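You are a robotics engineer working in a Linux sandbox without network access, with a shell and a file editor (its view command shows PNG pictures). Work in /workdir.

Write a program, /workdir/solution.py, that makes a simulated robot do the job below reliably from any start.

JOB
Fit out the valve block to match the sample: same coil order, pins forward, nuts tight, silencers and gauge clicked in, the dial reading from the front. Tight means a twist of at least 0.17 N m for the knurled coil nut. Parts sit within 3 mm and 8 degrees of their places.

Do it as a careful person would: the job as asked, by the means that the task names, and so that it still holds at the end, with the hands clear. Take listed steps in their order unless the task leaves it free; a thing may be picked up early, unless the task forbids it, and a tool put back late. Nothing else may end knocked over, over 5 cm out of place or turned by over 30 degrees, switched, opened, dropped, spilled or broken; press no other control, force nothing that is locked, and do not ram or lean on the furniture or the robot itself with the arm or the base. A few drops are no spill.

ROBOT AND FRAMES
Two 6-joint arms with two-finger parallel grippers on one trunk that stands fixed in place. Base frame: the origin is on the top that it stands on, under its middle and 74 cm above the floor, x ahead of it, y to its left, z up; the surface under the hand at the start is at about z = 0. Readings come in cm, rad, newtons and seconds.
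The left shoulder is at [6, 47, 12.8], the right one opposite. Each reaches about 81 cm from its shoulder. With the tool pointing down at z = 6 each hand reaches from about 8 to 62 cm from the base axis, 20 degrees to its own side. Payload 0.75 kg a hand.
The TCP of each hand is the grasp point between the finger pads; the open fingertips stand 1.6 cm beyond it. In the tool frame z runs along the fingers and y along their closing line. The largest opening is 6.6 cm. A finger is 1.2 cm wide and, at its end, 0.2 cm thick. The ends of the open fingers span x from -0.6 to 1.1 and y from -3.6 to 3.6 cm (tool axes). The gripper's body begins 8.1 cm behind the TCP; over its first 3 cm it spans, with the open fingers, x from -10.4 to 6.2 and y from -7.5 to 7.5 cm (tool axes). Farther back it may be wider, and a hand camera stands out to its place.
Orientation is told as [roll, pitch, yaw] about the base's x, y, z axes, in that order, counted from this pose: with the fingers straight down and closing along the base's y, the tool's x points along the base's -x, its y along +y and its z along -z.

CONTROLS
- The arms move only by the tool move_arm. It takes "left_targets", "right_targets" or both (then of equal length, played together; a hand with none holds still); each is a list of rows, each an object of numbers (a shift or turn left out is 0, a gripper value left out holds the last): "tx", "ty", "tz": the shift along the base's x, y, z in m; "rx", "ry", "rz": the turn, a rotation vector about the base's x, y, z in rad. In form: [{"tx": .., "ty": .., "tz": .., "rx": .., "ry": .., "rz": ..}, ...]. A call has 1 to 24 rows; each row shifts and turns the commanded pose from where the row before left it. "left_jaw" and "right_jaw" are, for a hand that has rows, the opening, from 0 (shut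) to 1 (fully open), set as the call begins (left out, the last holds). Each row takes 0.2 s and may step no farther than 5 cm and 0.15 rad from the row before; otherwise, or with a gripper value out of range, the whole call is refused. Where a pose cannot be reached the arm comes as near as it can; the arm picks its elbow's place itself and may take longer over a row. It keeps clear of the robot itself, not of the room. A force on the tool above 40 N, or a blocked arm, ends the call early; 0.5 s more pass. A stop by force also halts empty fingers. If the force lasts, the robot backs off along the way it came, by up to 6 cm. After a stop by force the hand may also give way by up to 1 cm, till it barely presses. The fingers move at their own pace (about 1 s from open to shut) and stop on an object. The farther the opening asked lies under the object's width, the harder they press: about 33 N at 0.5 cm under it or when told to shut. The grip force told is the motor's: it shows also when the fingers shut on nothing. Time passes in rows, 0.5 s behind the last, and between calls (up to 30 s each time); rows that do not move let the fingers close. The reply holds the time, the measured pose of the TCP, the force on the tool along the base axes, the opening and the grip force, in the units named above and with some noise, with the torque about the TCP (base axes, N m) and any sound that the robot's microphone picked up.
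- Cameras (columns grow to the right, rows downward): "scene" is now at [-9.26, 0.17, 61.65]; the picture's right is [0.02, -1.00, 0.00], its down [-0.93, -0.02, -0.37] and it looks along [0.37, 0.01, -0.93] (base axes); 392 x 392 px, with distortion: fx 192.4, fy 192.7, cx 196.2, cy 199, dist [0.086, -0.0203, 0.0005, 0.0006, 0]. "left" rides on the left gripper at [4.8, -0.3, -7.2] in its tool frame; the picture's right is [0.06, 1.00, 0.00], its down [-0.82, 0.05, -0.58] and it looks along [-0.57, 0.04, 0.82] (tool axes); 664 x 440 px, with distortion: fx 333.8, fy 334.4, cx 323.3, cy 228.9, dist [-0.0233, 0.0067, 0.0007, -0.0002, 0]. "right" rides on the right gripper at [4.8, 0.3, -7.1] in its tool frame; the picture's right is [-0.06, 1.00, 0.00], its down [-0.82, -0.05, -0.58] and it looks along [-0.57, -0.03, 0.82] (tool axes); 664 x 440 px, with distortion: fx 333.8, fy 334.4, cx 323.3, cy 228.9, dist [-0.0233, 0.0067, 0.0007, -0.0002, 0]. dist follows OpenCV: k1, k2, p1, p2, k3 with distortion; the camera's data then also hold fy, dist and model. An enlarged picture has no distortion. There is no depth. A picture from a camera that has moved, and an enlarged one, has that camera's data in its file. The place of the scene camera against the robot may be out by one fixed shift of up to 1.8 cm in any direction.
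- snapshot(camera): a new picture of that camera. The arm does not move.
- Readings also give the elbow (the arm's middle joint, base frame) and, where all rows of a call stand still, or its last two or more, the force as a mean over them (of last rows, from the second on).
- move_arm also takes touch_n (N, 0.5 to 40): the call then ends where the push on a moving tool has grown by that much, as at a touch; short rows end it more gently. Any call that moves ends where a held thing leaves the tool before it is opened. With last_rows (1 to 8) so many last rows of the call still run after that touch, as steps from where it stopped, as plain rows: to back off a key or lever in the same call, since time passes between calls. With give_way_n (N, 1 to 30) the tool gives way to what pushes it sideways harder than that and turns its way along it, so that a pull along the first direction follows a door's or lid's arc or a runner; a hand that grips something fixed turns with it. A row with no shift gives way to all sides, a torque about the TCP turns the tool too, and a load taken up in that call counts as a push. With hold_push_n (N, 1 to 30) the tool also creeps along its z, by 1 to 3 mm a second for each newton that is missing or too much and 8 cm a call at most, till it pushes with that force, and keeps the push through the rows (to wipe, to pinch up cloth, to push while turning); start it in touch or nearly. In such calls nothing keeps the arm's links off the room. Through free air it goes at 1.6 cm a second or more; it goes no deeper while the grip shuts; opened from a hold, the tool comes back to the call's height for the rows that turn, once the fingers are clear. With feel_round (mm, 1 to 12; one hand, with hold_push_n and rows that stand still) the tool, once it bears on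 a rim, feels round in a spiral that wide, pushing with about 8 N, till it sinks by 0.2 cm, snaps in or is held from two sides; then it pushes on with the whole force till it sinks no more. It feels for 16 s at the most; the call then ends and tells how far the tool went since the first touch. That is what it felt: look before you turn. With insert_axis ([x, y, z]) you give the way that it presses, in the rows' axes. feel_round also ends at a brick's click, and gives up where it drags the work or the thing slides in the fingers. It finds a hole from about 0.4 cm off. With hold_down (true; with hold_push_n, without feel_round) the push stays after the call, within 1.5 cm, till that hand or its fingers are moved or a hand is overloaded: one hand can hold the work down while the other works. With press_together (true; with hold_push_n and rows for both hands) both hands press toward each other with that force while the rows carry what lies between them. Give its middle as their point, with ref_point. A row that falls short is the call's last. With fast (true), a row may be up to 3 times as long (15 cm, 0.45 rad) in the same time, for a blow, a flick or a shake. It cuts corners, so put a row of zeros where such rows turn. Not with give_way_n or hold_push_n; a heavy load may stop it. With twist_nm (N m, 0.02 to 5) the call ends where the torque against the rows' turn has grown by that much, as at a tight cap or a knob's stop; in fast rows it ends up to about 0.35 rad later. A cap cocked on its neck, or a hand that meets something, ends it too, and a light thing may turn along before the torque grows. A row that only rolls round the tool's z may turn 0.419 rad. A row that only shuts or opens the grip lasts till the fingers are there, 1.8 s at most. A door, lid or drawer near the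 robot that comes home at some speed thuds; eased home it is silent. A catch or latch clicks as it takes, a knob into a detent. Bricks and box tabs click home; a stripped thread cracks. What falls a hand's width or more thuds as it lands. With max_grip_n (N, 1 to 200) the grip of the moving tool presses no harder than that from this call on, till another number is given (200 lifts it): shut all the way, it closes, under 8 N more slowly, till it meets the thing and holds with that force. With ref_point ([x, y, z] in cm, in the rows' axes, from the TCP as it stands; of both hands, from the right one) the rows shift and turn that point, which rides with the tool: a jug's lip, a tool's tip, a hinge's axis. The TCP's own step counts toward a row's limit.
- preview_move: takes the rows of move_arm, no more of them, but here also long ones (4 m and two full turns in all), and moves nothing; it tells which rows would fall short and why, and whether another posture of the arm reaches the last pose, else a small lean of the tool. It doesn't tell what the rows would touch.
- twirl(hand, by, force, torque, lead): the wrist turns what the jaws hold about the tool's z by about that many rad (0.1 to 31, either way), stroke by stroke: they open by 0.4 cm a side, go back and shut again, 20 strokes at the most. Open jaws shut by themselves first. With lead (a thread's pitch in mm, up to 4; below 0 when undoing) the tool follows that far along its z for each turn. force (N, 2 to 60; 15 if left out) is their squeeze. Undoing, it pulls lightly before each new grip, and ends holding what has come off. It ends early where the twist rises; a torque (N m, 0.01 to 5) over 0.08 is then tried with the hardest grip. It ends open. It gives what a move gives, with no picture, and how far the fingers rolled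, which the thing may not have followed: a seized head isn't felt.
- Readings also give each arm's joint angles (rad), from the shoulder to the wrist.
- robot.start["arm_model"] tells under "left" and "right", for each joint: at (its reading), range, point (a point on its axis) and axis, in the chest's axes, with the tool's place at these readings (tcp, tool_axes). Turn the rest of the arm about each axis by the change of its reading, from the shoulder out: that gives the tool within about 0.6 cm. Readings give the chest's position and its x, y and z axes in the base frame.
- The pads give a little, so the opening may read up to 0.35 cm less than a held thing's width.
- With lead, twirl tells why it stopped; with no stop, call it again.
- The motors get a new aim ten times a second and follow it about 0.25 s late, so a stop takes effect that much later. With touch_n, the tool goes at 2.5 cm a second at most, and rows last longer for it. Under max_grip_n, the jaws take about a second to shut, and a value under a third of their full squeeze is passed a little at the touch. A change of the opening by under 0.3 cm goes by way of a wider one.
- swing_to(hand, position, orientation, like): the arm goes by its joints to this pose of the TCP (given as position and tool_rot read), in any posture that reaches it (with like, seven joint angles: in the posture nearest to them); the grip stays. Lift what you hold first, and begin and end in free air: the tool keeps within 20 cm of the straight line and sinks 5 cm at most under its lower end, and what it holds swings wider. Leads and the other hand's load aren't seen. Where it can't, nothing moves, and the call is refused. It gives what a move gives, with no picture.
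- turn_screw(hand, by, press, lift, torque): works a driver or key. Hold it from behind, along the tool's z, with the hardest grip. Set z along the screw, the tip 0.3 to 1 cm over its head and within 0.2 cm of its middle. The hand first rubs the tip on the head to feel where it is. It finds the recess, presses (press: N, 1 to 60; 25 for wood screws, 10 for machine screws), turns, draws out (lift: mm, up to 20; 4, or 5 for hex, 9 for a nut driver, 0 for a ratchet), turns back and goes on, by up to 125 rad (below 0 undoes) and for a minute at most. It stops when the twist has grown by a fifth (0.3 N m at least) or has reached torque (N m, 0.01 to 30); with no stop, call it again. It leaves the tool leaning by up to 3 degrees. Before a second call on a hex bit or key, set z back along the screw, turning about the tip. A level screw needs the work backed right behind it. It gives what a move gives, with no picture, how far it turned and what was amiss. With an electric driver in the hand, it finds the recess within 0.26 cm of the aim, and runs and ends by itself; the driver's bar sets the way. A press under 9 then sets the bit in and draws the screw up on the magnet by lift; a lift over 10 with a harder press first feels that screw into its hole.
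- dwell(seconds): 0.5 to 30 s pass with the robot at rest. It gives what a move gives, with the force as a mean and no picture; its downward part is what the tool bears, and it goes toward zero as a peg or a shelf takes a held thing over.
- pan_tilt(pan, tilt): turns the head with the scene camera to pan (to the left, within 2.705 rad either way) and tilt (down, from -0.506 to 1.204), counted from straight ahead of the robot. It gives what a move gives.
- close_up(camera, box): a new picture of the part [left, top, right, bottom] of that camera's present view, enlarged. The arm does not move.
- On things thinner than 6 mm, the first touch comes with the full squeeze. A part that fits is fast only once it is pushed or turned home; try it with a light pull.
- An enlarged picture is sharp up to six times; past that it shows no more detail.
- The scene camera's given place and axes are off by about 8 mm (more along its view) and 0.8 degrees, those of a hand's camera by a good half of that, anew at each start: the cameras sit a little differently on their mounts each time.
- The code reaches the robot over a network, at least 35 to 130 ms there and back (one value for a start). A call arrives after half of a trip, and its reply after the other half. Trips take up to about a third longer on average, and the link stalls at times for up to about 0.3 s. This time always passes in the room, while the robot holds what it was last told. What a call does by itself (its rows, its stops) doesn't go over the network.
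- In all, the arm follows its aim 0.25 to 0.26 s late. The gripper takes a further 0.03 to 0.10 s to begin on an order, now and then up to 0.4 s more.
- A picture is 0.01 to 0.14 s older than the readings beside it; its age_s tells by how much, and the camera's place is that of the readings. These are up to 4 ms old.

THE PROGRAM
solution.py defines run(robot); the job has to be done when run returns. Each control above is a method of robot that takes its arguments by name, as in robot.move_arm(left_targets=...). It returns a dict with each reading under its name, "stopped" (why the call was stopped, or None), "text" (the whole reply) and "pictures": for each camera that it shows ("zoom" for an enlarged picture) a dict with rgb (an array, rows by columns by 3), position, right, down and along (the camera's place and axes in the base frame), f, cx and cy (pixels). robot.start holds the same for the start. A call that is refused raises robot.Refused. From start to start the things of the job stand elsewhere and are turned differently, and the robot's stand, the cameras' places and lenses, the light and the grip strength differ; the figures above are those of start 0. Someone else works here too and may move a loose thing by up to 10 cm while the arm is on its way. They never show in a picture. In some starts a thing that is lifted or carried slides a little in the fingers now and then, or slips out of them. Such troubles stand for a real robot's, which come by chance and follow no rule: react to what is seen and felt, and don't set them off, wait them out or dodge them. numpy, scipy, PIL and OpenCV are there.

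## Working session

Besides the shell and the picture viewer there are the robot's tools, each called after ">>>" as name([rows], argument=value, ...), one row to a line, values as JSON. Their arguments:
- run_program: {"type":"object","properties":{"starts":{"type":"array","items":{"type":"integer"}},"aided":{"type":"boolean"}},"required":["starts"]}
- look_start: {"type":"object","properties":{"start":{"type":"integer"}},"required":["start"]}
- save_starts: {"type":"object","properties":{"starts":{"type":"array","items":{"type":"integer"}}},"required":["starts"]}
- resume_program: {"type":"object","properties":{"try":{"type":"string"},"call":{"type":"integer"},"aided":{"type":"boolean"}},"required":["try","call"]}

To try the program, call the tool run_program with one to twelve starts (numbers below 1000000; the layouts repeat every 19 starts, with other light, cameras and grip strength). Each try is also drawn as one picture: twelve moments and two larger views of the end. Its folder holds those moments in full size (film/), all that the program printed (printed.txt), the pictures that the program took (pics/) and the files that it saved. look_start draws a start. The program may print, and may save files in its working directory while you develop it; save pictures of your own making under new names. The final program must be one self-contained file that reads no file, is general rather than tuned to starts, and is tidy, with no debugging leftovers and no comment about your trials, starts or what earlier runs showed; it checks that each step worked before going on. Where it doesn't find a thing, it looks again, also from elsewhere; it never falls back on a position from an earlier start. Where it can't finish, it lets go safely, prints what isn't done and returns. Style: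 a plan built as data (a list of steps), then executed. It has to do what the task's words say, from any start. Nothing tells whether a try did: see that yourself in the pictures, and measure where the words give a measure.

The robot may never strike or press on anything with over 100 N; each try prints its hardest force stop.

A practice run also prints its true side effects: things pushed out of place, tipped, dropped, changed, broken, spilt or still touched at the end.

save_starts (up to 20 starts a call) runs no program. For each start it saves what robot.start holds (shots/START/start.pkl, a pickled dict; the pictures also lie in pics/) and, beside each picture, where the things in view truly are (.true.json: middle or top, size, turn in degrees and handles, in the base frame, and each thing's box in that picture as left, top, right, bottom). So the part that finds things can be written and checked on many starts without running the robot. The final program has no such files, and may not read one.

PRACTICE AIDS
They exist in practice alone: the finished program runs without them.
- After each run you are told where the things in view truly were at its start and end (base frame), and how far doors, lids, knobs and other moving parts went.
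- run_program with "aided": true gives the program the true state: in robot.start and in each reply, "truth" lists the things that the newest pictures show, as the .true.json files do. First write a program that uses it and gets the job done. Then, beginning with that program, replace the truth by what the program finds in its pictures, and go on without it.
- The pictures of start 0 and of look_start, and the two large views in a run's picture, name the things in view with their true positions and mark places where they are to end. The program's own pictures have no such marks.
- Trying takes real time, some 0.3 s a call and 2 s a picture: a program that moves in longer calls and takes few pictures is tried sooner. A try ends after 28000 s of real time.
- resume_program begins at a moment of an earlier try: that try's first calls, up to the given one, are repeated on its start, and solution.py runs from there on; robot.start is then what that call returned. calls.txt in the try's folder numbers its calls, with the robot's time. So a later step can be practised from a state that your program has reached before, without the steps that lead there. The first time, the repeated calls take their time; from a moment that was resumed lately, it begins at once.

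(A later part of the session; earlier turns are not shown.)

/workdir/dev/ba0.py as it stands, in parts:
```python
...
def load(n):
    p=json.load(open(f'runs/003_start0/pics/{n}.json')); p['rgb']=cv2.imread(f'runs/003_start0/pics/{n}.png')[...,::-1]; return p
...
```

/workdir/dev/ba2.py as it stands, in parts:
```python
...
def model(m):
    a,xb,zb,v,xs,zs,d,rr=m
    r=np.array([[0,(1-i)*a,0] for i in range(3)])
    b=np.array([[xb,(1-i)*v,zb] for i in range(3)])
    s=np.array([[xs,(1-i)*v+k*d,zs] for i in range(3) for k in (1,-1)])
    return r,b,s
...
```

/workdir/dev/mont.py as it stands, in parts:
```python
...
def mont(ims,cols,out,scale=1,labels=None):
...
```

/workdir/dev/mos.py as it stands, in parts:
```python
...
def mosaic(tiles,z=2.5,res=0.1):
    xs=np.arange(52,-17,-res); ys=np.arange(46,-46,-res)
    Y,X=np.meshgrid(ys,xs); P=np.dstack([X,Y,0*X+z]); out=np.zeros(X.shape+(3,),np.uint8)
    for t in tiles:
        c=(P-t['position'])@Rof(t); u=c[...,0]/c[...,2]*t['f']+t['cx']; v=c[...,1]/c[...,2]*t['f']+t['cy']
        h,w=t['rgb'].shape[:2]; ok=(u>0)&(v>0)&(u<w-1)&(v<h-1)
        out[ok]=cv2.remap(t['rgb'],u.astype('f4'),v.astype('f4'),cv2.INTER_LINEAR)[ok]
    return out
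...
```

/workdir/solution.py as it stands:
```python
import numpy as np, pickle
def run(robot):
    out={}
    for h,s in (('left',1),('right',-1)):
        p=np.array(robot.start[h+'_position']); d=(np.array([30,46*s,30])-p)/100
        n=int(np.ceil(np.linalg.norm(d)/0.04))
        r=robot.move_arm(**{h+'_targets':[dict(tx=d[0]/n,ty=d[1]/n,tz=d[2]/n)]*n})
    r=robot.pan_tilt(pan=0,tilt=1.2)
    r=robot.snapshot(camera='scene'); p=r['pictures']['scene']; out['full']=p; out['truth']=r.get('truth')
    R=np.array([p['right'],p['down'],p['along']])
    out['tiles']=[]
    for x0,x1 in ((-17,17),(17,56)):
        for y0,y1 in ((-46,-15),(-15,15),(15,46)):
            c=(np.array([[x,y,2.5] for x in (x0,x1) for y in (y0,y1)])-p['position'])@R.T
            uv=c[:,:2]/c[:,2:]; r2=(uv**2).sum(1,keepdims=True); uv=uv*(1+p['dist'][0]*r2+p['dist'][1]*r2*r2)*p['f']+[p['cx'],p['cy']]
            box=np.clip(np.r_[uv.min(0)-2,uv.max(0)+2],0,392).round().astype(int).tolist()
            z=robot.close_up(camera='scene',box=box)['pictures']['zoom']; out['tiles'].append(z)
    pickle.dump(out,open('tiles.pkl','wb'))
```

```bash
mkdir -p /workdir/src && cd /workdir && cat > src/a_geometry.py <<'E'
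"""Fits out the valve block like the sample: coils, coil nuts, silencers and gauge.

Lengths are in cm, angles in rad, and a pose is a 4 x 4 matrix. The block's frame has its origin
on the middle port, x toward the valves, y to the left as seen from the front and z up.
"""
import itertools

import cv2
import numpy as np
from scipy.optimize import least_squares
from scipy.spatial import ConvexHull
from scipy.spatial.transform import Rotation


class Trouble(Exception):
    """A step did not work out."""


# ---------------------------------------------------------------------------- poses

def pose(rotation=None, position=(0, 0, 0)):
    result = np.eye(4)
    result[:3, 3] = position
    if rotation is not None:
        result[:3, :3] = rotation
    return result


def shift(x=0.0, y=0.0, z=0.0):
    return pose(None, (x, y, z))


def turn(x=0.0, y=0.0, z=0.0):
    """The turn about the origin by a rotation vector."""
    return pose(cv2.Rodrigues(np.array([x, y, z], float))[0])


def from_vector(vector):
    """The pose for a shift followed by a rotation vector."""
    return shift(*vector[:3]) @ turn(*vector[3:])


def to_vector(frame):
    return np.r_[frame[:3, 3], Rotation.from_matrix(frame[:3, :3]).as_rotvec()]


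def gap(start, end):
    """The shift and the turn that lead from one pose to another, in the outer axes."""
    return np.r_[end[:3, 3] - start[:3, 3], to_vector(end @ inverse(start))[3:]]


def inverse(frame):
    return pose(frame[:3, :3].T, -frame[:3, :3].T @ frame[:3, 3])


def apply(frame, points):
    return np.asarray(points, float) @ frame[:3, :3].T + frame[:3, 3]


def from_axes(axes, position):
    left, _, right = np.linalg.svd(np.array(axes, float).T)
    return pose(left @ right, position)


def heading(frame):
    return np.arctan2(frame[1, 0], frame[0, 0])


def norm(vector):
    return np.linalg.norm(vector, axis=-1)


DOWN = turn(y=np.pi)


E
cat > src/b_vision.py <<'E'
# ---------------------------------------------------------------------------- pictures and edges

class View:
    """A picture without distortion, and the pose of the camera that took it."""

    def __init__(self, picture, camera=None):
        self.rgb = cv2.GaussianBlur(picture["rgb"].astype(np.float32), (0, 0), 0.7)
        self.focal = picture["f"]
        self.centre = np.array([picture["cx"], picture["cy"]])
        self.size = np.array(self.rgb.shape[1::-1])
        self.camera = told_camera(picture) if camera is None else camera
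        self.blinds = []

    def project(self, points):
        seen = apply(inverse(self.camera), points)
        return self.centre + self.focal * seen[..., :2] / np.maximum(seen[..., 2:], 0.1)

    def meet_level(self, pixel, height):
        """The point at that height which shows at the pixel."""
        ray = self.camera[:3, :3] @ np.r_[(pixel - self.centre) / self.focal, 1]
        return self.camera[:3, 3] + ray * (height - self.camera[2, 3]) / ray[2]

    def holds(self, pixels, margin=2):
        return ((pixels > margin) & (pixels < self.size - 1 - margin)).all(-1)

    def scale(self, point):
        """Pixels per cm at that point."""
        return self.focal / max(apply(inverse(self.camera), point)[2], 1.0)

    def colours(self, pixels):
        grid = pixels.reshape(-1, pixels.shape[-2], 2).astype(np.float32)
        found = cv2.remap(self.rgb, grid, None, cv2.INTER_LINEAR, borderMode=cv2.BORDER_REPLICATE)
        return found.reshape(pixels.shape[:-1] + (3,))


def told_camera(picture):
    return from_axes([picture["right"], picture["down"], picture["along"]], picture["position"])


class Solid:
    """A convex piece. Its tone weighs red, green and blue so that it stands out from the rest."""

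    def __init__(self, corners, tone=None):
        hull = ConvexHull(corners)
        self.corners = hull.points[hull.vertices]
        self.planes = np.unique(hull.equations.round(5), axis=0)
        self.tone = tone

    def hides(self, eye, points, margin=0.0):
        """Whether the piece, grown by the margin, lies between the eye and each point."""
        room = margin - self.planes[:, :3] @ eye - self.planes[:, 3]
        rate = (points - eye) @ self.planes[:, :3].T
        crossing = room / np.where(np.abs(rate) < 1e-9, 1e-9, rate)
        enters = np.where(rate <= -1e-9, crossing, 0).max(1)
        return enters < np.where(rate > -1e-9, crossing, 1).min(1).clip(max=1)

    def distance(self, points):
        """A lower bound of how far the points lie outside the piece."""
        return (points @ self.planes[:, :3].T + self.planes[:, 3]).max(-1)

    def outline(self, frame, view, count=48):
        """Edge rows along the piece's silhouette."""
        pixels = view.project(apply(frame, self.corners))
        order = cv2.convexHull(pixels.astype(np.float32), clockwise=True, returnPoints=False)[:, 0]
        order = np.r_[order, order[0]]
        run = np.r_[0, np.cumsum(norm(np.diff(pixels[order], axis=0)))]
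        places = (np.arange(count) + 0.5) * run[-1] / count
        side = np.searchsorted(run, places) - 1
        along = np.diff(self.corners[order], axis=0)[side]
        share = (places - run[side]) / np.diff(run)[side]
        return edge_rows(self.corners[order][side] + share[:, None] * along, along, self.tone)


def edge_rows(points, along, tone):
    """Rows of point, direction and tone; the toned side lies to the left, seen from outside."""
    return np.c_[points, along / norm(along)[:, None], np.tile(tone, (len(points), 1))]


def circle(radius, height, count=32, middle=(0, 0)):
    angles = (np.arange(count) + 0.5) * 2 * np.pi / count
    return np.c_[middle[0] + radius * np.cos(angles), middle[1] + radius * np.sin(angles),
                 np.full(count, float(height))]


def round_edge(radius, height, tone, count=24, middle=(0, 0)):
    points = circle(radius, height, count, middle)
    return edge_rows(points, np.cross((0, 0, 1), points - (*middle, height)), tone)


def straight_edge(start, end, tone, count=8):
    points = np.linspace(start, end, 2 * count + 1)[1::2]
    return edge_rows(points, np.tile(np.subtract(end, start), (count, 1)), tone)


def lathed(profile, tone=None):
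    """The piece whose (radius, height) profile is turned about z."""
    return Solid(np.vstack([circle(radius, height) for radius, height in profile]), tone)


def box(xs, ys, zs, tone=None):
    return Solid(list(itertools.product(xs, ys, zs)), tone)


class Shape:
    """Convex pieces, and the edges that show on their faces."""

    def __init__(self, solids, marks=()):
        self.solids = solids
        self.marks = list(marks)

    def edges(self, frame, view):
        """The edge rows that the view shows of the shape at that pose."""
        rows = np.vstack(self.marks + [solid.outline(frame, view) for solid in self.solids
                                       if solid.tone is not None])
        points = apply(frame, rows[:, :3])
        seen = view.holds(view.project(points), 4)
        eye = apply(inverse(frame), view.camera[:3, 3])
        for solid in self.solids:
            seen &= ~solid.hides(eye, rows[:, :3], -0.015)
        for solid, place, margin in view.blinds:
            back = inverse(place)
            seen &= ~solid.hides(apply(back, view.camera[:3, 3]), apply(back, points), margin)
        return rows[seen]


ANY, DARK, LIGHT = (0, 0, 0), (-1 / 3, -1 / 3, -1 / 3), (1 / 3, 1 / 3, 1 / 3)


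def find_edges(view, frame, rows, reach):
    """For each edge row: its normal in the picture, the edge's pixel, and whether it was found."""
    pixels = view.project(apply(frame, rows[:, :3]))
    along = view.project(apply(frame, rows[:, :3] + 0.01 * rows[:, 3:6])) - pixels
    normal = np.c_[-along[:, 1], along[:, 0]] / np.maximum(norm(along), 1e-9)[:, None]
    steps = np.arange(-np.ceil(reach) - 1.5, np.ceil(reach) + 1.6, 0.5)
    profile = view.colours(pixels[:, None] + normal[:, None] * steps[:, None])
    drop, steps = profile[:, :-4] - profile[:, 4:], steps[2:-2]
    strength = np.where(rows[:, 6:].any(1)[:, None], np.einsum("nsc,nc->ns", drop, rows[:, 6:]),
                        norm(drop) / np.sqrt(3))
    before, at, after = strength[:, :-2], strength[:, 1:-1], strength[:, 2:]
    peak = (at >= before) & (at > after) & (at > 4)
    worth = peak * np.sqrt(at.clip(0, 60)) * np.exp(-0.7 * (steps[1:-1] / reach) ** 2)
    best = np.arange(len(rows)), worth.argmax(1)
    bend = np.minimum(before[best] - 2 * at[best] + after[best], -1e-6)
    offset = steps[1:-1][best[1]] + np.clip(0.25 * (before[best] - after[best]) / bend, -0.5, 0.5)
    return normal, pixels + normal * offset[:, None], peak.any(1)


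def misfit(view, frame, rows, normal, target):
    """How far the rows lie from their edges in pixels, and the slope of that by the shape's pose."""
    relative = inverse(view.camera) @ frame
    seen = apply(relative, rows[:, :3])
    flat = seen[:, :2] / seen[:, 2:]
    pull = view.focal / seen[:, 2:] * np.c_[normal, -(normal * flat).sum(1)] @ relative[:3, :3]
    miss = ((view.centre + view.focal * flat - target) * normal).sum(1)
    return miss, np.c_[pull, np.cross(rows[:, :3], pull)]


class Fit:
    """The pose at which a shape's edges match the views, starting from a guess.

    The spread tells how far the pose may lie from the guess along and about the shape's own axes,
    and the reach how far edges are sought at first. The support is the share of edges that match.
    """

    def __init__(self, shape, views, guess, spread, reach=0.4):
        self.pose = guess
        stiffness = np.diag(1 / np.square(spread))
        for stage in np.geomspace(reach, 0.03, 6):
            found = []
            for view in views:
                rows = shape.edges(self.pose, view)
                if len(rows):
                    pixels = max(stage * view.scale(self.pose[:3, 3]), 2.0)
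                    found.append((view, rows, pixels, *find_edges(view, self.pose, rows, pixels)))
            self.count = sum(len(entry[1]) for entry in found)
            for _ in range(3):
                self.information, pull, matches = np.zeros((6, 6)), np.zeros(6), 0
                for view, rows, pixels, normal, target, good in found:
                    miss, slope = misfit(view, self.pose, rows, normal, target)
                    weight = good / (1 + (2 * miss / pixels) ** 2) ** 2 * (4 / pixels) ** 2
                    self.information += slope.T @ (weight[:, None] * slope)
                    pull += slope.T @ (weight * miss)
                    matches += (good & (np.abs(miss) < 0.6 * pixels)).sum()
                pull += stiffness @ to_vector(inverse(guess) @ self.pose)
                self.pose = self.pose @ from_vector(-np.linalg.solve(self.information + stiffness, pull))
        self.support = matches / max(self.count, 20)


E
cat > dev/lib.py <<'E'
import glob,os
exec(''.join(open(f).read() for f in sorted(glob.glob('/workdir/src/[a-z]_*.py'))))
np.set_printoptions(precision=3,suppress=True,linewidth=200)
def undist(p):
    if 'dist' not in p: return p
    K=np.array([[p['f'],0,p['cx']],[0,p['fy'],p['cy']],[0,0,1.]]);N=K.copy();N[1,1]=p['f']
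    mx,my=cv2.initUndistortRectifyMap(K,np.array(p['dist'],float),None,N,p['rgb'].shape[1::-1],cv2.CV_32FC1)
    q={k:v for k,v in p.items() if k not in('dist','fy')}; q['rgb']=cv2.remap(p['rgb'],mx,my,cv2.INTER_CUBIC); return q
def draw(view,items,crop=None,scale=1,size=None):
    """items: (shape,pose)"""
    im=view.rgb.clip(0,255).astype(np.uint8)[...,::-1]
    o=np.zeros(2)
    if crop is not None:
        c=view.project(crop[0]); r=crop[1]*view.scale(crop[0]); scale=(size or 300)/(2*r); o=c-r
        im=cv2.warpAffine(im,np.array([[scale,0,-o[0]*scale],[0,scale,-o[1]*scale]]),(size or 300,)*2,flags=cv2.INTER_CUBIC)
    else: im=cv2.warpAffine(im,np.array([[scale,0,0],[0,scale,0.]]),tuple((view.size*scale).astype(int)),flags=cv2.INTER_CUBIC)
    im=im.copy()
    for sh,T in items:
        rows=sh.edges(T,view)
        if not len(rows): continue
        n,t,g=find_edges(view,T,rows,2.0); uv=view.project(apply(T,rows[:,:3]))
        for u,tt,gg in zip(uv,t,g):
            ok=gg and norm(u-tt)<1.2
            cv2.circle(im,tuple(np.int32(np.round((u-o)*scale*16))),20,(0,255,255) if ok else (255,0,255),-1,cv2.LINE_AA,4)
    return im
E
cat > dev/t1.py <<'E'
import sys,pickle; sys.path.insert(0,'dev')
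from lib import *; from mont import mont
m,fr=pickle.load(open('dev/frames.pkl','rb')); D=pickle.load(open('runs/004_start0/log.pkl','rb'));L=D['log']
def block(xs=4.68,zs=2.85,xt=6.5,zt=7.1,rt=0.3,rs=0.13,rr=0.8,v=5.2):
    return Shape([],[round_edge(rr,0,(-1,0,1),24,(0,y)) for y in(6.2,0,-6.2)]+[round_edge(rs,zs,DARK,8,(xs,y+d)) for y in (v,0,-v) for d in (.9,-.9)]+[round_edge(rt,zt,ANY,16,(xt,y)) for y in (v,0,-v)])
V=[]
for f in fr[::2]:
    T=f['T'].copy(); T[:3,3]*=6.2/6.404; v=View(undist(L[f['i']]['pic']),inverse(T)); 
    B=block(); B.marks=B.marks[:9]; F=Fit(B,[v],np.eye(4),[.3]*3+[.03]*3,0.15); v.camera=inverse(F.pose)@v.camera; V.append(v)
    if f['i']%8==0: print(f['i'],F.support,F.count,to_vector(F.pose))
# tube top search
best=[]
for xt in np.arange(6.2,7.0,0.04):
  for zt in np.arange(6.6,7.6,0.04):
    s=0
    for v in V[::2]:
      for y in (5.2,0,-5.2):
        rows=round_edge(0.3,zt,ANY,16,(xt,y)); P=rows[:,:3]; c=np.array([xt,y,zt])
        a=v.colours(v.project(c+(P-c)*0.8)); b=v.colours(v.project(c+(P-c)*1.2)); s+=np.median(norm(a-b))-np.median(norm(a-a.mean(0)))
    best.append((s,xt,zt))
print(sorted(best)[-5:]); _,xt,zt=max(best)
for y in (5.2,0,-5.2):
    F=Fit(Shape([],[round_edge(0.3,0,ANY,24)]),V,shift(xt,y,zt),[.2]*3+[1e-4]*3,0.08); print(F.pose[:3,3],F.support)
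mont([draw(v,[(block(xt=xt,zt=zt),np.eye(4))],((5.5,0,4.5),3.5)) for v in V[::4]],6,'v/a.png')
E
python3 dev/t1.py
```

```text
0 0.9666666666666667 120 [ 0.    -0.003  0.012  0.003 -0.002  0.001]
8 0.9833333333333333 120 [ 0.002 -0.003  0.005  0.003  0.001  0.   ]
16 0.9166666666666666 120 [-0.004  0.001  0.012  0.001 -0.006  0.001]
24 0.825 120 [ 0.005  0.    -0.01  -0.002  0.03  -0.   ]
32 0.9333333333333333 120 [-0.     0.001  0.017  0.002 -0.004 -0.   ]
40 0.9333333333333333 120 [-0.001  0.002  0.014  0.002 -0.009 -0.   ]
72 0.8833333333333333 120 [ 0.001  0.     0.005 -0.     0.    -0.   ]
80 0.9819819819819819 111 [-0.014 -0.002  0.028  0.004  0.003  0.003]
[(np.float32(1532.3875), np.float64(6.640000000000001), np.float64(6.92)), (np.float32(1585.6047), np.float64(6.720000000000001), np.float64(6.84)), (np.float32(1614.1404), np.float64(6.640000000000001), np.float64(6.96)), (np.float32(1628.1782), np.float64(6.680000000000001), np.float64(6.88)), (np.float32(1635.1243), np.float64(6.680000000000001), np.float64(6.92))]
[6.684 5.206 6.913] 0.937962962962963
[ 6.706 -0.008  6.878] 0.9444444444444444
[ 6.671 -5.188  6.921] 0.3461178671655753
```

View /workdir/v/a.png

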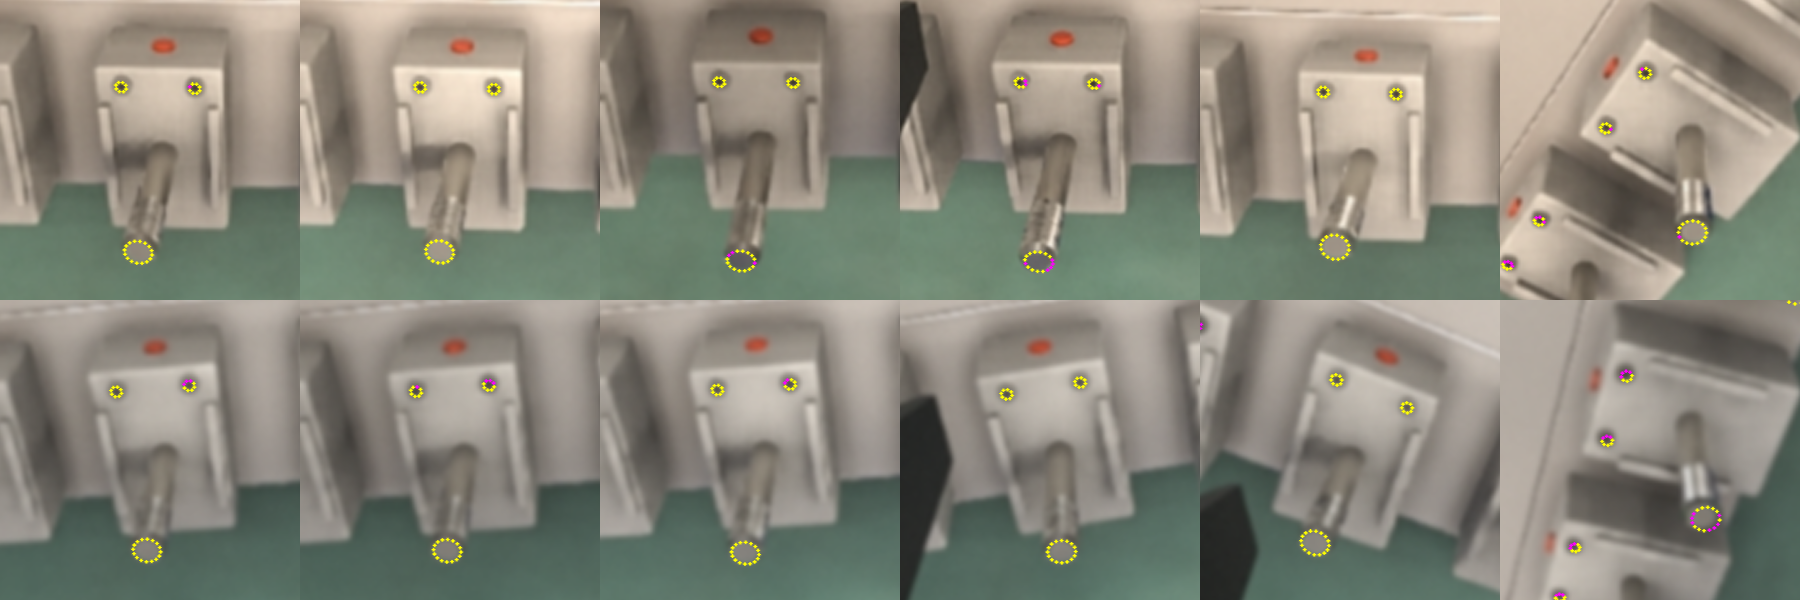

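```bash
cd /workdir; df -h /workdir | tail -1; ls src; head -5 runs/006_start0/calls.txt; python3 - <<'E'
import pickle
s=pickle.load(open('shots/0/start.pkl','rb')); print(s.keys()); print(s['chest axes'],s['chest position'])
E
cd runs/003_start0/pics; python3 - <<'E'
import cv2,numpy as np
a=cv2.imread('012_zoom.png')[20:260,150:470]; b=cv2.imread('015_zoom.png')[0:240,100:420]
c=cv2.imread('011_left.png')[140:440,330:664]
o=np.zeros((900,1962,3),np.uint8)
o[:450,:600]=cv2.resize(a,(600,450),interpolation=cv2.INTER_CUBIC);o[450:,:600]=cv2.resize(b,(600,450),interpolation=cv2.INTER_CUBIC)
c=(255*(c/255.)**0.45).astype(np.uint8)
o[:900,600:600+1002]=cv2.resize(c,None,fx=3,fy=3,interpolation=cv2.INTER_CUBIC)
cv2.imwrite('/workdir/v/a.png',o[:,:1602])
E
```

```text
/dev/vda        252G  1.7G   80G   3% /
a_geometry.py
b_vision.py
1 1.8 s move_arm
2 3.1 s swing_to
3 6.5 s move_arm
4 7.7 s move_arm
5 9.3 s move_arm
dict_keys(['stopped', 'text', 'clock', 'left_position', 'left_tool_rot', 'left_wrist_force', 'left_wrist_torque', 'left_gripper_width', 'left_grasp_force', 'left_joint angles', 'left_elbow', 'right_position', 'right_tool_rot', 'right_wrist_force', 'right_wrist_torque', 'right_gripper_width', 'right_grasp_force', 'right_joint angles', 'right_elbow', 'chest position', 'chest axes', 'head pan, tilt', 'pictures', 'arm_model'])
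[[1.0, 0.0, 0.0], [0.0, 1.0, 0.0], [0.0, 0.0, 1.0]] [-0.01, -0.0, 12.8]
```

View /workdir/v/a.png

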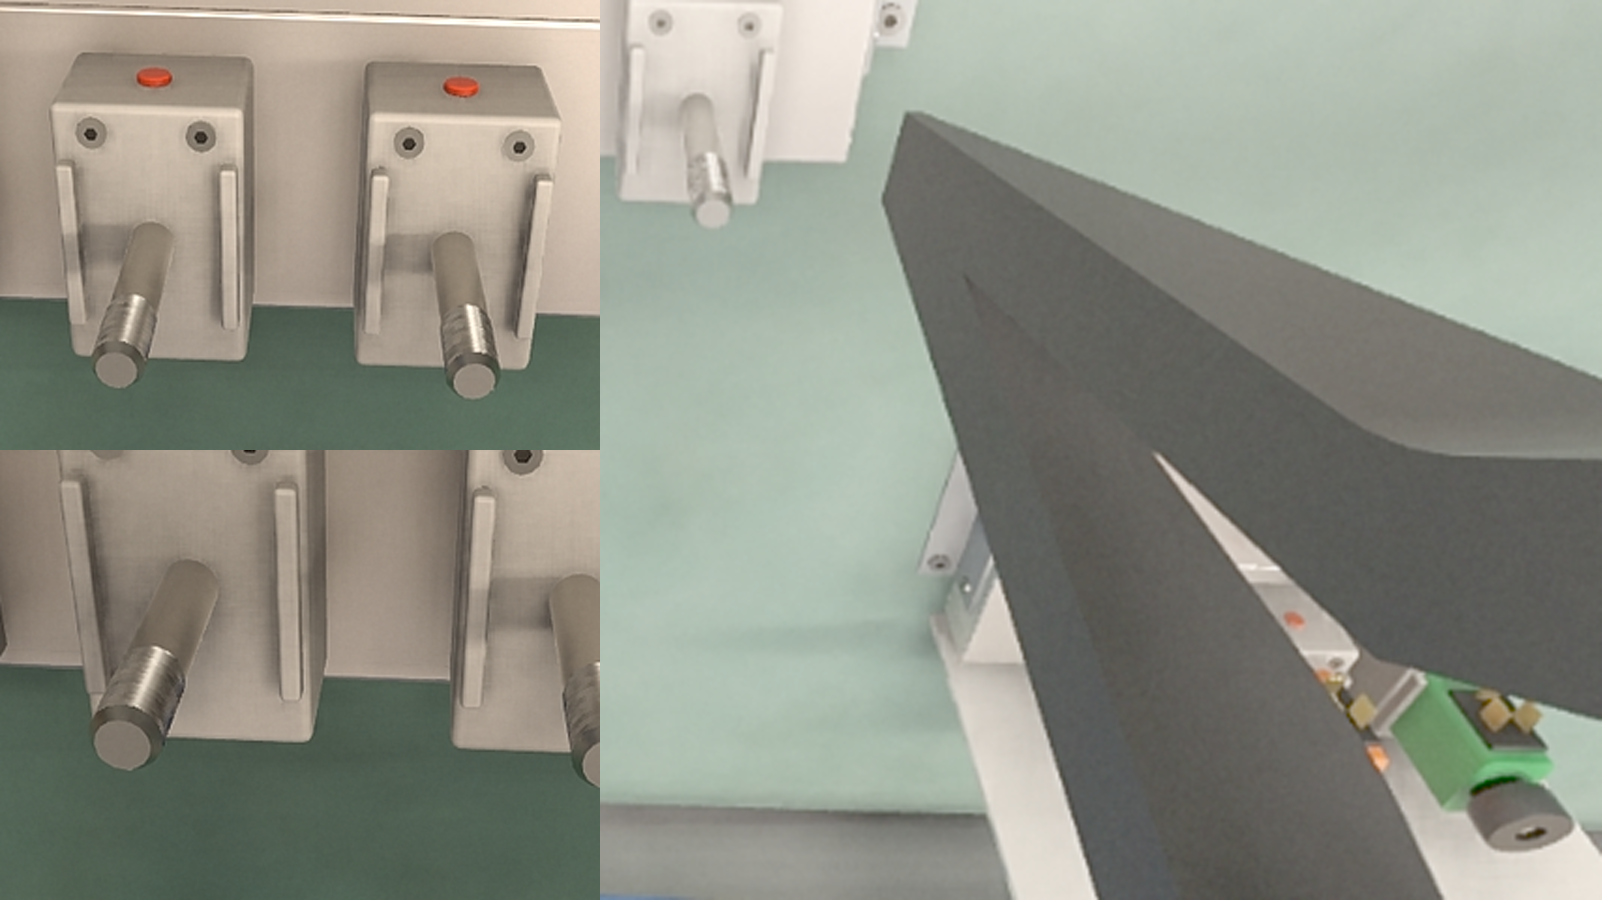

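```bash
cd /workdir && cat > src/e_arm.py <<'E'
# ---------------------------------------------------------------------------- the arms

JOINTS = [0, 1, 3, 4, 5, 6]
FULL_OPENING = 6.6


class Chain:
    """The kinematics of one arm."""

    def __init__(self, model, chest):
        self.rest = np.array(model["at"])[JOINTS]
        self.limits = np.array(model["range"])[JOINTS]
        self.points = apply(chest, np.array(model["point"])[JOINTS])
        self.axes = np.array(model["axis"])[JOINTS] @ chest[:3, :3].T
        self.axes /= norm(self.axes)[:, None]
        self.tool = chest @ from_axes(model["tool_axes"], model["tcp"])
        self.foot = self.points[0, :2]

    def links(self, joints):
        frames = [np.eye(4)]
        for axis, point, angle in zip(self.axes, self.points, joints - self.rest):
            rotation = cv2.Rodrigues(axis * angle)[0]
            frames.append(frames[-1] @ pose(rotation, point - rotation @ point))
        return np.array(frames)

    def forward(self, joints):
        return self.links(joints)[-1] @ self.tool

    def jacobian(self, joints, point):
        """How a point that rides on the tool shifts and turns with each joint."""
        frames = self.links(joints)[:-1]
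        axes = np.einsum("nij,nj->ni", frames[:, :3, :3], self.axes)
        points = np.einsum("nij,nj->ni", frames[:, :3, :3], self.points) + frames[:, :3, 3]
        return np.vstack([np.cross(axes, point - points).T, axes.T])

    def solve(self, target, joints=None):
        """The joints for a pose, near the given ones or else with the elbow up."""
        fresh = joints is None
        if fresh:
            bearing = [np.arctan2(*(frame[1::-1, 3] - self.foot[::-1])) for frame in (target, self.tool)]
            joints = np.array([self.rest[0] + self.axes[0, 2] * wrap(bearing[0] - bearing[1]), 0.1, 1.4, 0, 1.5, 0])
            joints[5] = np.sign(self.axes[5] @ self.tool[:3, 2]) * heading(inverse(self.forward(joints)) @ target)
        for _ in range(30):
            here = self.forward(joints)
            step = np.linalg.lstsq(self.jacobian(joints, here[:3, 3]), gap(here, target), rcond=None)[0]
            joints = joints + step / max(1, np.abs(step).max() / 0.4)
            if np.abs(step).max() < 1e-5:
                return wrap(joints) if fresh else joints
        raise Trouble("a pose is out of reach")


class Arm:
    """One arm. Poses are true ones: its calibration leads from the readings to them."""

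    def __init__(self, robot, side):
        self.robot, self.side = robot, side
        start = robot.start
        self.chain = Chain(start["arm_model"][side], from_axes(start["chest axes"], start["chest position"]))
        self.note(start)
        self.lens = start["pictures"][side]
        self.told_mount = inverse(self.chain.forward(self.read)) @ told_camera(self.lens)
        self.errors = np.zeros(12)
        self.command = None
        self.lag_change = np.zeros((2, 6))
        self.opening = FULL_OPENING

    def note(self, reply):
        rotation = Rotation.from_euler("xyz", reply[self.side + "_tool_rot"]).as_matrix()
        told = pose(rotation, reply[self.side + "_position"]) @ DOWN
        self.read = self.chain.solve(told, np.array(reply[self.side + "_joint angles"])[JOINTS])
        self.width = reply[self.side + "_gripper_width"]
        self.force = np.array(reply[self.side + "_wrist_force"])
        self.text = reply["text"]
        return reply

    @property
    def tool(self):
        return self.chain.forward(self.read + self.errors[:6])

    @property
    def mount(self):
        return from_vector(self.errors[6:]) @ self.told_mount

    def camera(self, read, errors):
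        return self.chain.forward(read + errors[:6]) @ from_vector(errors[6:]) @ self.told_mount

    def joints_for(self, target, near=None):
        """The readings at which the tool is truly at the target."""
        return self.chain.solve(target, None if near is None else near + self.errors[:6]) - self.errors[:6]

    def reaches(self, target):
        try:
            joints = self.joints_for(target)
        except Trouble:
            return False
        return ((joints > self.chain.limits[:, 0] + 0.12) & (joints < self.chain.limits[:, 1] - 0.12)).all()

    def lags(self, joints):
        """How far each joint trails its command when it last moved up, and when down."""
        radius = norm(self.chain.forward(joints)[:2, 3] - self.chain.foot)
        return self.lag_change + 1e-3 * np.array([[-2.5, 0.16 * radius - 5, 1, -2, -3, -2.5],
                                                  [2.5, 0.68 * radius - 3, 10, 2, 3, 2.5]])

    def anchor(self):
        """Makes the command known again by giving it as a whole pose."""
        command = self.read - self.lags(self.read)[1]
        target = self.chain.forward(command)
        orientation = Rotation.from_matrix((target @ DOWN.T)[:3, :3]).as_euler("xyz")
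        self.note(self.robot.swing_to(hand=self.side, position=target[:3, 3].tolist(),
                                      orientation=orientation.tolist(), like=np.insert(command, 2, 0).tolist()))
        self.command = command

    def send(self, rows, **options):
        """Moves by rows of shift and turn. Raises when the arm is stopped or falls short."""
        keys = ("tx", "ty", "tz", "rx", "ry", "rz")
        rows = [dict(zip(keys, np.r_[row[:3] / 100, row[3:]].tolist())) for row in rows]
        for first in range(0, len(rows), 24):
            reply = self.note(self.robot.move_arm(**{self.side + "_targets": rows[first:first + 24]}, **options))
            if reply["stopped"] or "out of reach" in reply["text"]:
                self.command = None
                raise Trouble(f"the {self.side} arm was stopped: {reply['stopped'] or 'out of reach'}")

    def follow(self, path, free=True, **options):
        """Takes the readings along a path of joints, with commands that allow for the lag."""
        if self.command is None:
            self.anchor()
        lag, before, commands = self.read - self.command, self.read, [self.command]
        for joints in path:
            way = np.sign(joints - before) * (np.abs(joints - before) > 1e-4)
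            up, down = self.lags(joints)
            lag = np.where(way > 0, up, np.where(way < 0, down, lag))
            if before is self.read:
                commands.append(before - lag)
            commands.append(joints - lag)
            before = joints
        frames = [self.chain.forward(command) for command in commands]
        rows = []
        for step in (gap(start, end) for start, end in zip(frames, frames[1:])):
            pieces = int(max(norm(step[:3]) / 4.8, norm(step[3:]) / 0.145)) + 1
            rows += [step / pieces] * pieces
        self.send(rows + [np.zeros(6)], **options)
        self.command = commands[-1]
        if free:
            change = np.clip(self.read - self.command - lag, -0.01, 0.01)
            self.lag_change += 0.7 * change * np.array([way > 0, way < 0])

    def travel(self, target):
        """Goes to a pose through free air, no lower than the straight line."""
        start, end = self.read, self.joints_for(target)
        heights = [self.chain.forward(joints)[2, 3] for joints in (start, end)]
        length = gap(self.chain.forward(start), self.chain.forward(end))
        count = int(max(norm(length[:3]) / 3.0, np.abs(end - start).max() / 0.11)) + 1
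        path = []
        for share in np.arange(1, count + 1) / count:
            joints = start + share * (end - start)
            frame = self.chain.forward(joints)
            frame[2, 3] = max(frame[2, 3], heights[0] + share * (heights[1] - heights[0]))
            path.append(self.chain.solve(frame, joints))
        self.follow(path)

    def glide(self, target, pace=1.0, free=True, **options):
        """Goes to a pose in a straight line, by so many cm a row."""
        start, path = self.tool, [self.read]
        step = gap(start, target)
        count = int(max(norm(step[:3]) / pace, norm(step[3:]) / 0.1)) + 1
        for share in np.arange(1, count + 1) / count:
            frame = pose((turn(*share * step[3:]) @ start)[:3, :3], start[:3, 3] + share * step[:3])
            path.append(self.joints_for(frame, path[-1]))
        self.follow(path[1:], free, **options)

    def settle(self, target, point=(0, 0, 0), within=0.04):
        """Corrects the pose until a point of the tool is in its place."""
        for attempt in range(10):
            here = apply(self.tool, point)
            error = np.r_[apply(target, point) - here, gap(self.tool, target)[3:]]
            if norm(error * (1, 1, 0.4, 3, 3, 3)) < within * (1.2 + 0.1 * attempt):
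                return
            slope = self.chain.jacobian(self.read + self.errors[:6], here)
            wrist = np.linalg.solve(slope, error)[3:]
            wrist *= np.abs(wrist) > 0.005
            rest = np.linalg.solve(slope[:3, :3], error[:3] - slope[:3, 3:] @ wrist)
            rest *= np.abs(rest) * norm(slope[:3, :3].T) > 0.4 * within
            self.follow([self.read + np.r_[rest, wrist]])
        if norm(gap(self.tool, target)[:3]) > 0.3:
            raise Trouble(f"the {self.side} hand does not get to its place")

    def grip(self, opening, force=200):
        """Sets the opening and waits for the fingers."""
        self.opening = opening
        self.send([np.zeros(6)] * 5, **{self.side + "_jaw": opening / FULL_OPENING}, max_grip_n=force)

    def look(self, points):
        """An enlarged view of the points with the hand's camera."""
        camera = self.tool @ self.mount
        pixels = View(self.lens, camera).project(points)
        size = np.array(self.lens["rgb"].shape[1::-1])
        low, high = pixels.min(0).clip(0, size), pixels.max(0).clip(0, size)
        half = size / 2 * np.clip(((high - low) / size).max(), 0.2, 1)
        middle = np.clip((low + high) / 2, half, size - half)
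        frame = np.r_[middle - half, middle + half].round().astype(int).tolist()
        view = View(self.robot.close_up(camera=self.side, box=frame)["pictures"]["zoom"], camera)
        view.blinds = [(solid, self.tool, 0.06) for solid in fingers(self.width)]
        return view


E
python3 - <<'E'
import re
p='/workdir/src/a_geometry.py'; s=open(p).read()
s=s.replace('''def norm(vector):''','''def wrap(angle):
    return (angle + np.pi) % (2 * np.pi) - np.pi


def norm(vector):''')
open(p,'w').write(s)
E
cat > dev/t2.py <<'E'
import sys,pickle; sys.path.insert(0,'dev')
from lib import *
s=pickle.load(open('shots/0/start.pkl','rb'))
class R: start=s
for side,err in (('left',[0.157,0.255,0.0,0.001,-0.002,0.002]),('right',[0.58,0.19,-0.68,0,-0.004,0.002])):
    a=Arm(R,side); print(to_vector(a.told_mount), a.read, a.chain.solve(a.tool))
    for yaw in (0,1.5,-1.5,3):
        T=shift(20,0,10)@turn(z=yaw)@DOWN; print(yaw,a.joints_for(T),a.reaches(T))
    M=from_vector(np.array(err))@a.told_mount
    v=View(undist(s['pictures'][side]),M); g=v.rgb.mean(2)
    m=(g<55).astype(np.uint8); cs,_=cv2.findContours(m,cv2.RETR_EXTERNAL,cv2.CHAIN_APPROX_NONE)
    for c in sorted(cs,key=len)[-2:]:
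        P=cv2.approxPolyDP(c,1.2,True)[:,0].astype(float); sg=np.sign(P[:,0].mean()-330)
        for u in P:
            if u[0] in (0,663) and u[1]==439: continue
            ray=M[:3,:3]@np.r_[(u-v.centre)/v.focal,1]; X=M[:3,3]+ray*(sg*3.3-M[1,3])/ray[1]
            if abs(u[0]-330)<230: print(side,u,X)
E
python3 dev/t2.py
```

```text
[ 4.802 -0.189 -7.214 -0.488 -0.461  1.46 ] [ 0.627  0.079  1.395 -0.001  1.681  0.623] [ 0.627  0.079  1.395 -0.001  1.681  0.623]
0 [1.281 0.504 1.276 0.001 1.362 1.28 ] True
1.5 [1.281 0.504 1.276 0.    1.361 2.78 ] True
-1.5 [ 1.281  0.504  1.276 -0.     1.363 -0.22 ] True
3 [ 1.281  0.504  1.276 -0.001  1.362 -2.003] True
left [197. 165.] [ 0.784 -3.3    1.621]
left [103. 438.] [-1.393 -3.3   -4.622]
left [138. 352.] [-1.108 -3.3   -3.155]
left [143. 345.] [-1.156 -3.3   -2.957]
left [143. 340.] [-1.063 -3.3   -2.904]
left [203. 196.] [-0.258 -3.3    1.673]
left [439. 179.] [1.215 3.3   0.65 ]
left [432. 179.] [0.979 3.3   1.121]
left [425. 208.] [0.08  3.3   1.056]
left [497. 439.] [-0.885  3.3   -4.679]
left [547. 334.] [ 1.408  3.3   -4.338]
left [549. 330.] [ 1.48   3.3   -4.329]
left [538. 314.] [ 1.475  3.3   -4.052]
left [538. 311.] [ 1.507  3.3   -4.026]
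left [541. 312.] [ 1.544  3.3   -4.075]
left [555. 326.] [ 1.609  3.3   -4.366]
left [558. 332.] [ 1.592  3.3   -4.448]
[ 4.77   0.424 -7.139 -0.468 -0.497  1.574] [0.922 0.394 0.949 0.    1.816 0.919] [0.922 0.394 0.949 0.    1.816 0.919]
0 [1.281 0.504 1.276 0.001 1.362 1.28 ] True
1.5 [ 1.281  0.504  1.276 -0.     1.362 -0.22 ] True
-1.5 [1.281 0.504 1.276 0.    1.361 2.78 ] True
3 [ 1.281  0.504  1.276 -0.001  1.362 -1.72 ] True
right [427. 170.] [1.114 3.3   0.864]
right [423. 198.] [0.18  3.3   0.902]
right [465. 313.] [-0.375  3.3   -3.024]
right [465. 319.] [-0.493  3.3   -3.087]
right [472. 332.] [-0.435  3.3   -3.467]
right [510. 439.] [-0.741  3.3   -5.335]
right [545. 207.] [ 2.986  3.3   -4.177]
right [517. 198.] [ 2.759  3.3   -3.557]
right [519. 200.] [ 2.761  3.3   -3.617]
right [516. 202.] [ 2.695  3.3   -3.563]
right [514. 197.] [ 2.731  3.3   -3.479]
right [511. 196.] [ 2.702  3.3   -3.399]
right [513. 199.] [ 2.692  3.3   -3.47 ]
right [510. 200.] [ 2.636  3.3   -3.404]
right [508. 195.] [ 2.673  3.3   -3.315]
right [504. 199.] [ 2.559  3.3   -3.241]
right [501. 197.] [ 2.539  3.3   -3.144]
right [493. 197.] [ 2.405  3.3   -2.91 ]
right [493. 193.] [ 2.463  3.3   -2.878]
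right [491. 196.] [ 2.384  3.3   -2.84 ]
right [470. 196.] [ 1.949  3.3   -2.077]
right [470. 194.] [ 1.983  3.3   -2.058]
right [468. 195.] [ 1.918  3.3   -1.983]
right [465. 192.] [ 1.896  3.3   -1.821]
right [469. 191.] [ 2.011  3.3   -1.988]
right [467. 190.] [ 1.981  3.3   -1.892]
right [464. 192.] [ 1.871  3.3   -1.776]
right [210. 181.] [ 0.684 -3.3    1.817]
right [162. 198.] [ 1.771 -3.3   -1.147]
right [113. 300.] [ 1.24  -3.3   -3.769]
right [116. 299.] [ 1.195 -3.3   -3.703]
right [119. 302.] [ 1.093 -3.3   -3.681]
right [109. 319.] [ 1.069 -3.3   -4.042]
right [143. 439.] [-1.463 -3.3   -4.868]
right [154. 404.] [-1.346 -3.3   -4.253]
right [159. 395.] [-1.395 -3.3   -4.037]
right [159. 388.] [-1.286 -3.3   -3.944]
right [163. 376.] [-1.248 -3.3   -3.693]
right [171. 369.] [-1.452 -3.3   -3.399]
right [172. 366.] [-1.443 -3.3   -3.33 ]
right [169. 365.] [-1.304 -3.3   -3.393]
right [168. 362.] [-1.214 -3.3   -3.375]
right [174. 349.] [-1.236 -3.3   -3.022]
right [173. 345.] [-1.127 -3.3   -2.991]
right [177. 339.] [-1.186 -3.3   -2.781]
right [182. 323.] [-1.111 -3.3   -2.367]
right [184. 323.] [-1.197 -3.3   -2.297]
right [183. 327.] [-1.227 -3.3   -2.397]
right [189. 332.] [-1.593 -3.3   -2.266]
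right [188. 334.] [-1.583 -3.3   -2.336]
right [185. 333.] [-1.426 -3.3   -2.425]
right [192. 340.] [-1.892 -3.3   -2.292]
right [206. 341.] [-2.694 -3.3   -1.739]
right [187. 304.] [-0.972 -3.3   -1.87 ]
right [191. 289.] [-0.857 -3.3   -1.446]
right [193. 287.] [-0.907 -3.3   -1.323]
right [195. 291.] [-1.078 -3.3   -1.305]
right [197. 290.] [-1.153 -3.3   -1.195]
right [195. 285.] [-0.958 -3.3   -1.196]
right [206. 265.] [-1.069 -3.3   -0.244]
right [211. 260.] [-1.221 -3.3    0.162]
right [214. 269.] [-1.597 -3.3    0.161]
right [219. 273.] [-1.999 -3.3    0.407]
right [221. 280.] [-2.299 -3.3    0.387]
right [230. 296.] [-3.372 -3.3    0.671]
right [220. 272.] [-2.04 -3.3   0.5 ]
right [217. 260.] [-1.564 -3.3    0.562]
right [214. 256.] [-1.295 -3.3    0.445]
right [214. 249.] [-1.13  -3.3    0.598]
right [210. 246.] [-0.847 -3.3    0.396]
right [208. 240.] [-0.61  -3.3    0.394]
right [217. 209.] [-0.32  -3.3    1.733]
right [217. 203.] [-0.171 -3.3    1.874]
```

```bash
cd /workdir && cat > src/c_shapes.py <<'E'
# ---------------------------------------------------------------------------- what things look like

PORTS = [shift(0, y, 0) for y in (6.2, 0, -6.2)]
TUBES = [shift(6.7, y, 0) for y in (5.2, 0, -5.2)]
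BLOCK_HEIGHT, VALVE_TOP, TUBE_TOP = 2.2, 2.8, 6.9
BLUE_RING = (-0.7, 0, 0.7)

BLOCK = Shape(
    [box((4.2, 8.7), (tube[1, 3] - 1.4, tube[1, 3] + 1.4), (0, VALVE_TOP)) for tube in TUBES],
    [round_edge(0.8, 0, BLUE_RING, 32, port[:2, 3]) for port in PORTS]
    + [round_edge(0.115, 2.85, DARK, 10, (4.7, tube[1, 3] + y)) for tube in TUBES for y in (-0.9, 0.9)]
    + [round_edge(0.3, TUBE_TOP, ANY, 12, tube[:2, 3]) for tube in TUBES])


def fingers(width):
    """The two fingers in the tool's frame."""
    sections = [(1.6, -0.27, 0.78, 0.25), (-4.6, -1.5, 2.0, 2.6)]
    return [Solid([(x, side * (width / 2 + y), z) for z, back, front, thick in sections
                   for x in (back, front) for y in (0.08, thick)]) for side in (1, -1)]


E
cat > src/d_finding.py <<'E'
# ---------------------------------------------------------------------------- finding things

def blobs(view, mask, height, smallest, largest):
    """The pixels of each patch of the mask whose width, taken at that height, is in the range."""
    count, labels, stats, middles = cv2.connectedComponentsWithStats(mask.astype(np.uint8))
    for label in range(1, count):
        width = stats[label, 2:4].max() / view.scale(view.meet_level(middles[label], height))
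        if stats[label, 4] >= 12 and smallest < width < largest:
            yield np.argwhere(labels == label)[:, ::-1].astype(float)


def find_block(view, guess=None):
    """The best fit of the block in the view, by its blue port rings; None if it is not there."""
    height = BLOCK_HEIGHT if guess is None else guess[2, 3]
    eye = view.camera[:3, 3]
    rings = [view.meet_level((pixels.min(0) + pixels.max(0)) / 2, height)
             for pixels in blobs(view, view.rgb @ BLUE_RING > 30, height, 1.1, 2.3)]
    starts = []
    for left, right in itertools.permutations(rings, 2):
        for first, second in itertools.combinations(PORTS, 2):
            ratio = (first[1, 3] - second[1, 3]) / norm(left - right)
            start = (shift(*eye + ratio * (left - eye))
                     @ turn(z=np.arctan2(*(left - right)[1::-1]) - np.pi / 2) @ inverse(first))
            if abs(ratio - 1) < (0.07 if guess is None else 0.25) and (guess is None or (
                    norm(gap(start, guess)[:2]) < 5 and abs(gap(start, guess)[5]) < 0.3)):
                starts.append(start)
    best = None
    for tilt in (0,) if guess is None else (0, 0.03, -0.03, 0.06, -0.06, 0.09, -0.09):
        for start in starts:
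            fit = Fit(BLOCK, [view], start @ turn(y=tilt), [0.5] * 3 + [0.04] * 3, 0.2)
            if best is None or fit.support * fit.count > best.support * best.count:
                best = fit
        if best and best.support > 0.9:
            break
    return best if best and best.support > 0.55 else None


E
python3 - <<'E'
p='/workdir/src/e_arm.py'; s=open(p).read()
old=s[s.index('    def send(self'):s.index('    def glide(self')]
new='''    def message(self, rows):
        keys = ("tx", "ty", "tz", "rx", "ry", "rz")
        return {self.side + "_targets": [dict(zip(keys, np.r_[row[:3] / 100, row[3:]].tolist())) for row in rows]}

    def send(self, rows, **options):
        """Moves by rows of shift and turn. Raises when the arm is stopped or falls short."""
        for first in range(0, len(rows), 24):
            reply = self.note(self.robot.move_arm(**self.message(rows[first:first + 24]), **options))
            if reply["stopped"] or "out of reach" in reply["text"]:
                self.command = None
                raise Trouble(f"the {self.side} arm was stopped: {reply['stopped'] or 'out of reach'}")

    def follow(self, path, free=True, **options):
        """Takes the readings along a path of joints, with commands that allow for the lag."""
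        if self.command is None:
            self.anchor()
        lag, before, commands = self.read - self.command, self.read, [self.command]
        for joints in path:
            way = np.sign(joints - before) * (np.abs(joints - before) > 1e-4)
            up, down = self.lags(joints)
            lag = np.where(way > 0, up, np.where(way < 0, down, lag))
            if before is self.read:
                commands.append(before - lag)
            commands.append(joints - lag)
            before = joints
        rows = []
        for step in self.steps(commands):
            pieces = int(max(norm(step[:3]) / 4.8, norm(step[3:]) / 0.145)) + 1
            rows += [step / pieces] * pieces
        self.send(rows + [np.zeros(6)], **options)
        self.command = commands[-1]
        if free:
            change = np.clip(self.read - self.command - lag, -0.01, 0.01)
            self.lag_change += 0.7 * change * np.array([way > 0, way < 0])

    def steps(self, path):
        frames = [self.chain.forward(joints) for joints in path]
        return [gap(start, end) for start, end in zip(frames, frames[1:])]

    def route(self, start, end):
        """A path between two postures that runs no lower than the straight line."""
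        ends = [self.chain.forward(joints) for joints in (start, end)]
        count = int(max(norm(gap(*ends)[:3]) / 3.0, np.abs(end - start).max() / 0.11)) + 1
        path = []
        for share in np.arange(1, count + 1) / count:
            joints = start + share * (end - start)
            frame = self.chain.forward(joints)
            frame[2, 3] = max(frame[2, 3], (1 - share) * ends[0][2, 3] + share * ends[1][2, 3])
            path.append(self.chain.solve(frame, joints))
        return path

    def can_visit(self, *targets):
        """Whether the arm gets to these poses, one after the other, without meeting the robot."""
        if not all(self.reaches(target) for target in targets):
            return False
        path = [self.read if self.command is None else self.command]
        for target in targets:
            end = self.joints_for(target)
            leg = self.route(path[-1], end)
            path += leg[::-len(leg) * len(targets) // 22][::-1]
        reply = self.robot.preview_move(**self.message(self.steps(path)))
        return "fall short" not in " ".join(reply)

    def travel(self, target):
        self.follow(self.route(self.read, self.joints_for(target)))

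'''
s=s.replace(old,new); open(p,'w').write(s)
E
grep -l preview runs/*/solution.py; grep -i -m3 "fall short\|would" runs/005_start0/printed.txt | cut -c1-600; grep -c . runs/005_start0/printed.txt; tail -5 runs/005_start0/printed.txt | cut -c1-500
```

```text
runs/003_start0/solution.py
139
           ~~~~~~~~~~~~^^
Refused: row 2 steps farther than a row can; nothing moved
```

```bash
cd /workdir; grep -n -B2 -A3 preview runs/003_start0/solution.py | head -30; grep -i "fall\|preview\|reach" runs/003_start0/printed.txt | cut -c1-700 | head -8
```

```text
38-    go('left',[27,0,15],[0,0,-1.57],jaw=1)
39-    r=robot.snapshot(camera='left')
40:    print(robot.preview_move(left_targets=[{'tx':-0.25,'tz':-0.05}]))
41-    go('left',[15,22,14],[0,0,0.6])
42-    r=robot.snapshot(camera='left')
43-    go('left',[16.5,23.8,8],[0,0,0.75])
{'stopped': None, 'text': "left hand would fall short: row 1 (row 1: the arm would meet the robot's body; short by 4.4 cm and 0.0 rad; no clear posture reaches the last pose from here)", 'left hand would fall short': "row 1 (row 1: the arm would meet the robot's body; short by 4.4 cm and 0.0 rad; no clear posture reaches the last pose from here)", 'truth': [{'name': 'green valve coil', 'centre': [16.2, 23.6, 2.3], 'size': [2.2, 4.2, 3.0], 'yaw': -46.0, 'tilt': 0, 'foot_top_z': [0.8, 3.8]}, {'name': 'orange valve coil', 'centre': [19.1, 19.5, 2.3], 'size': [2.2, 4.2, 3.0], 'yaw': -60.0, 'tilt': 0, 'foot_top_z': [0.8, 3.8]}, {'name': 'blue valve coil', 'centre': [13.1, 27.9, 2.3], 'size': [2.2
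```

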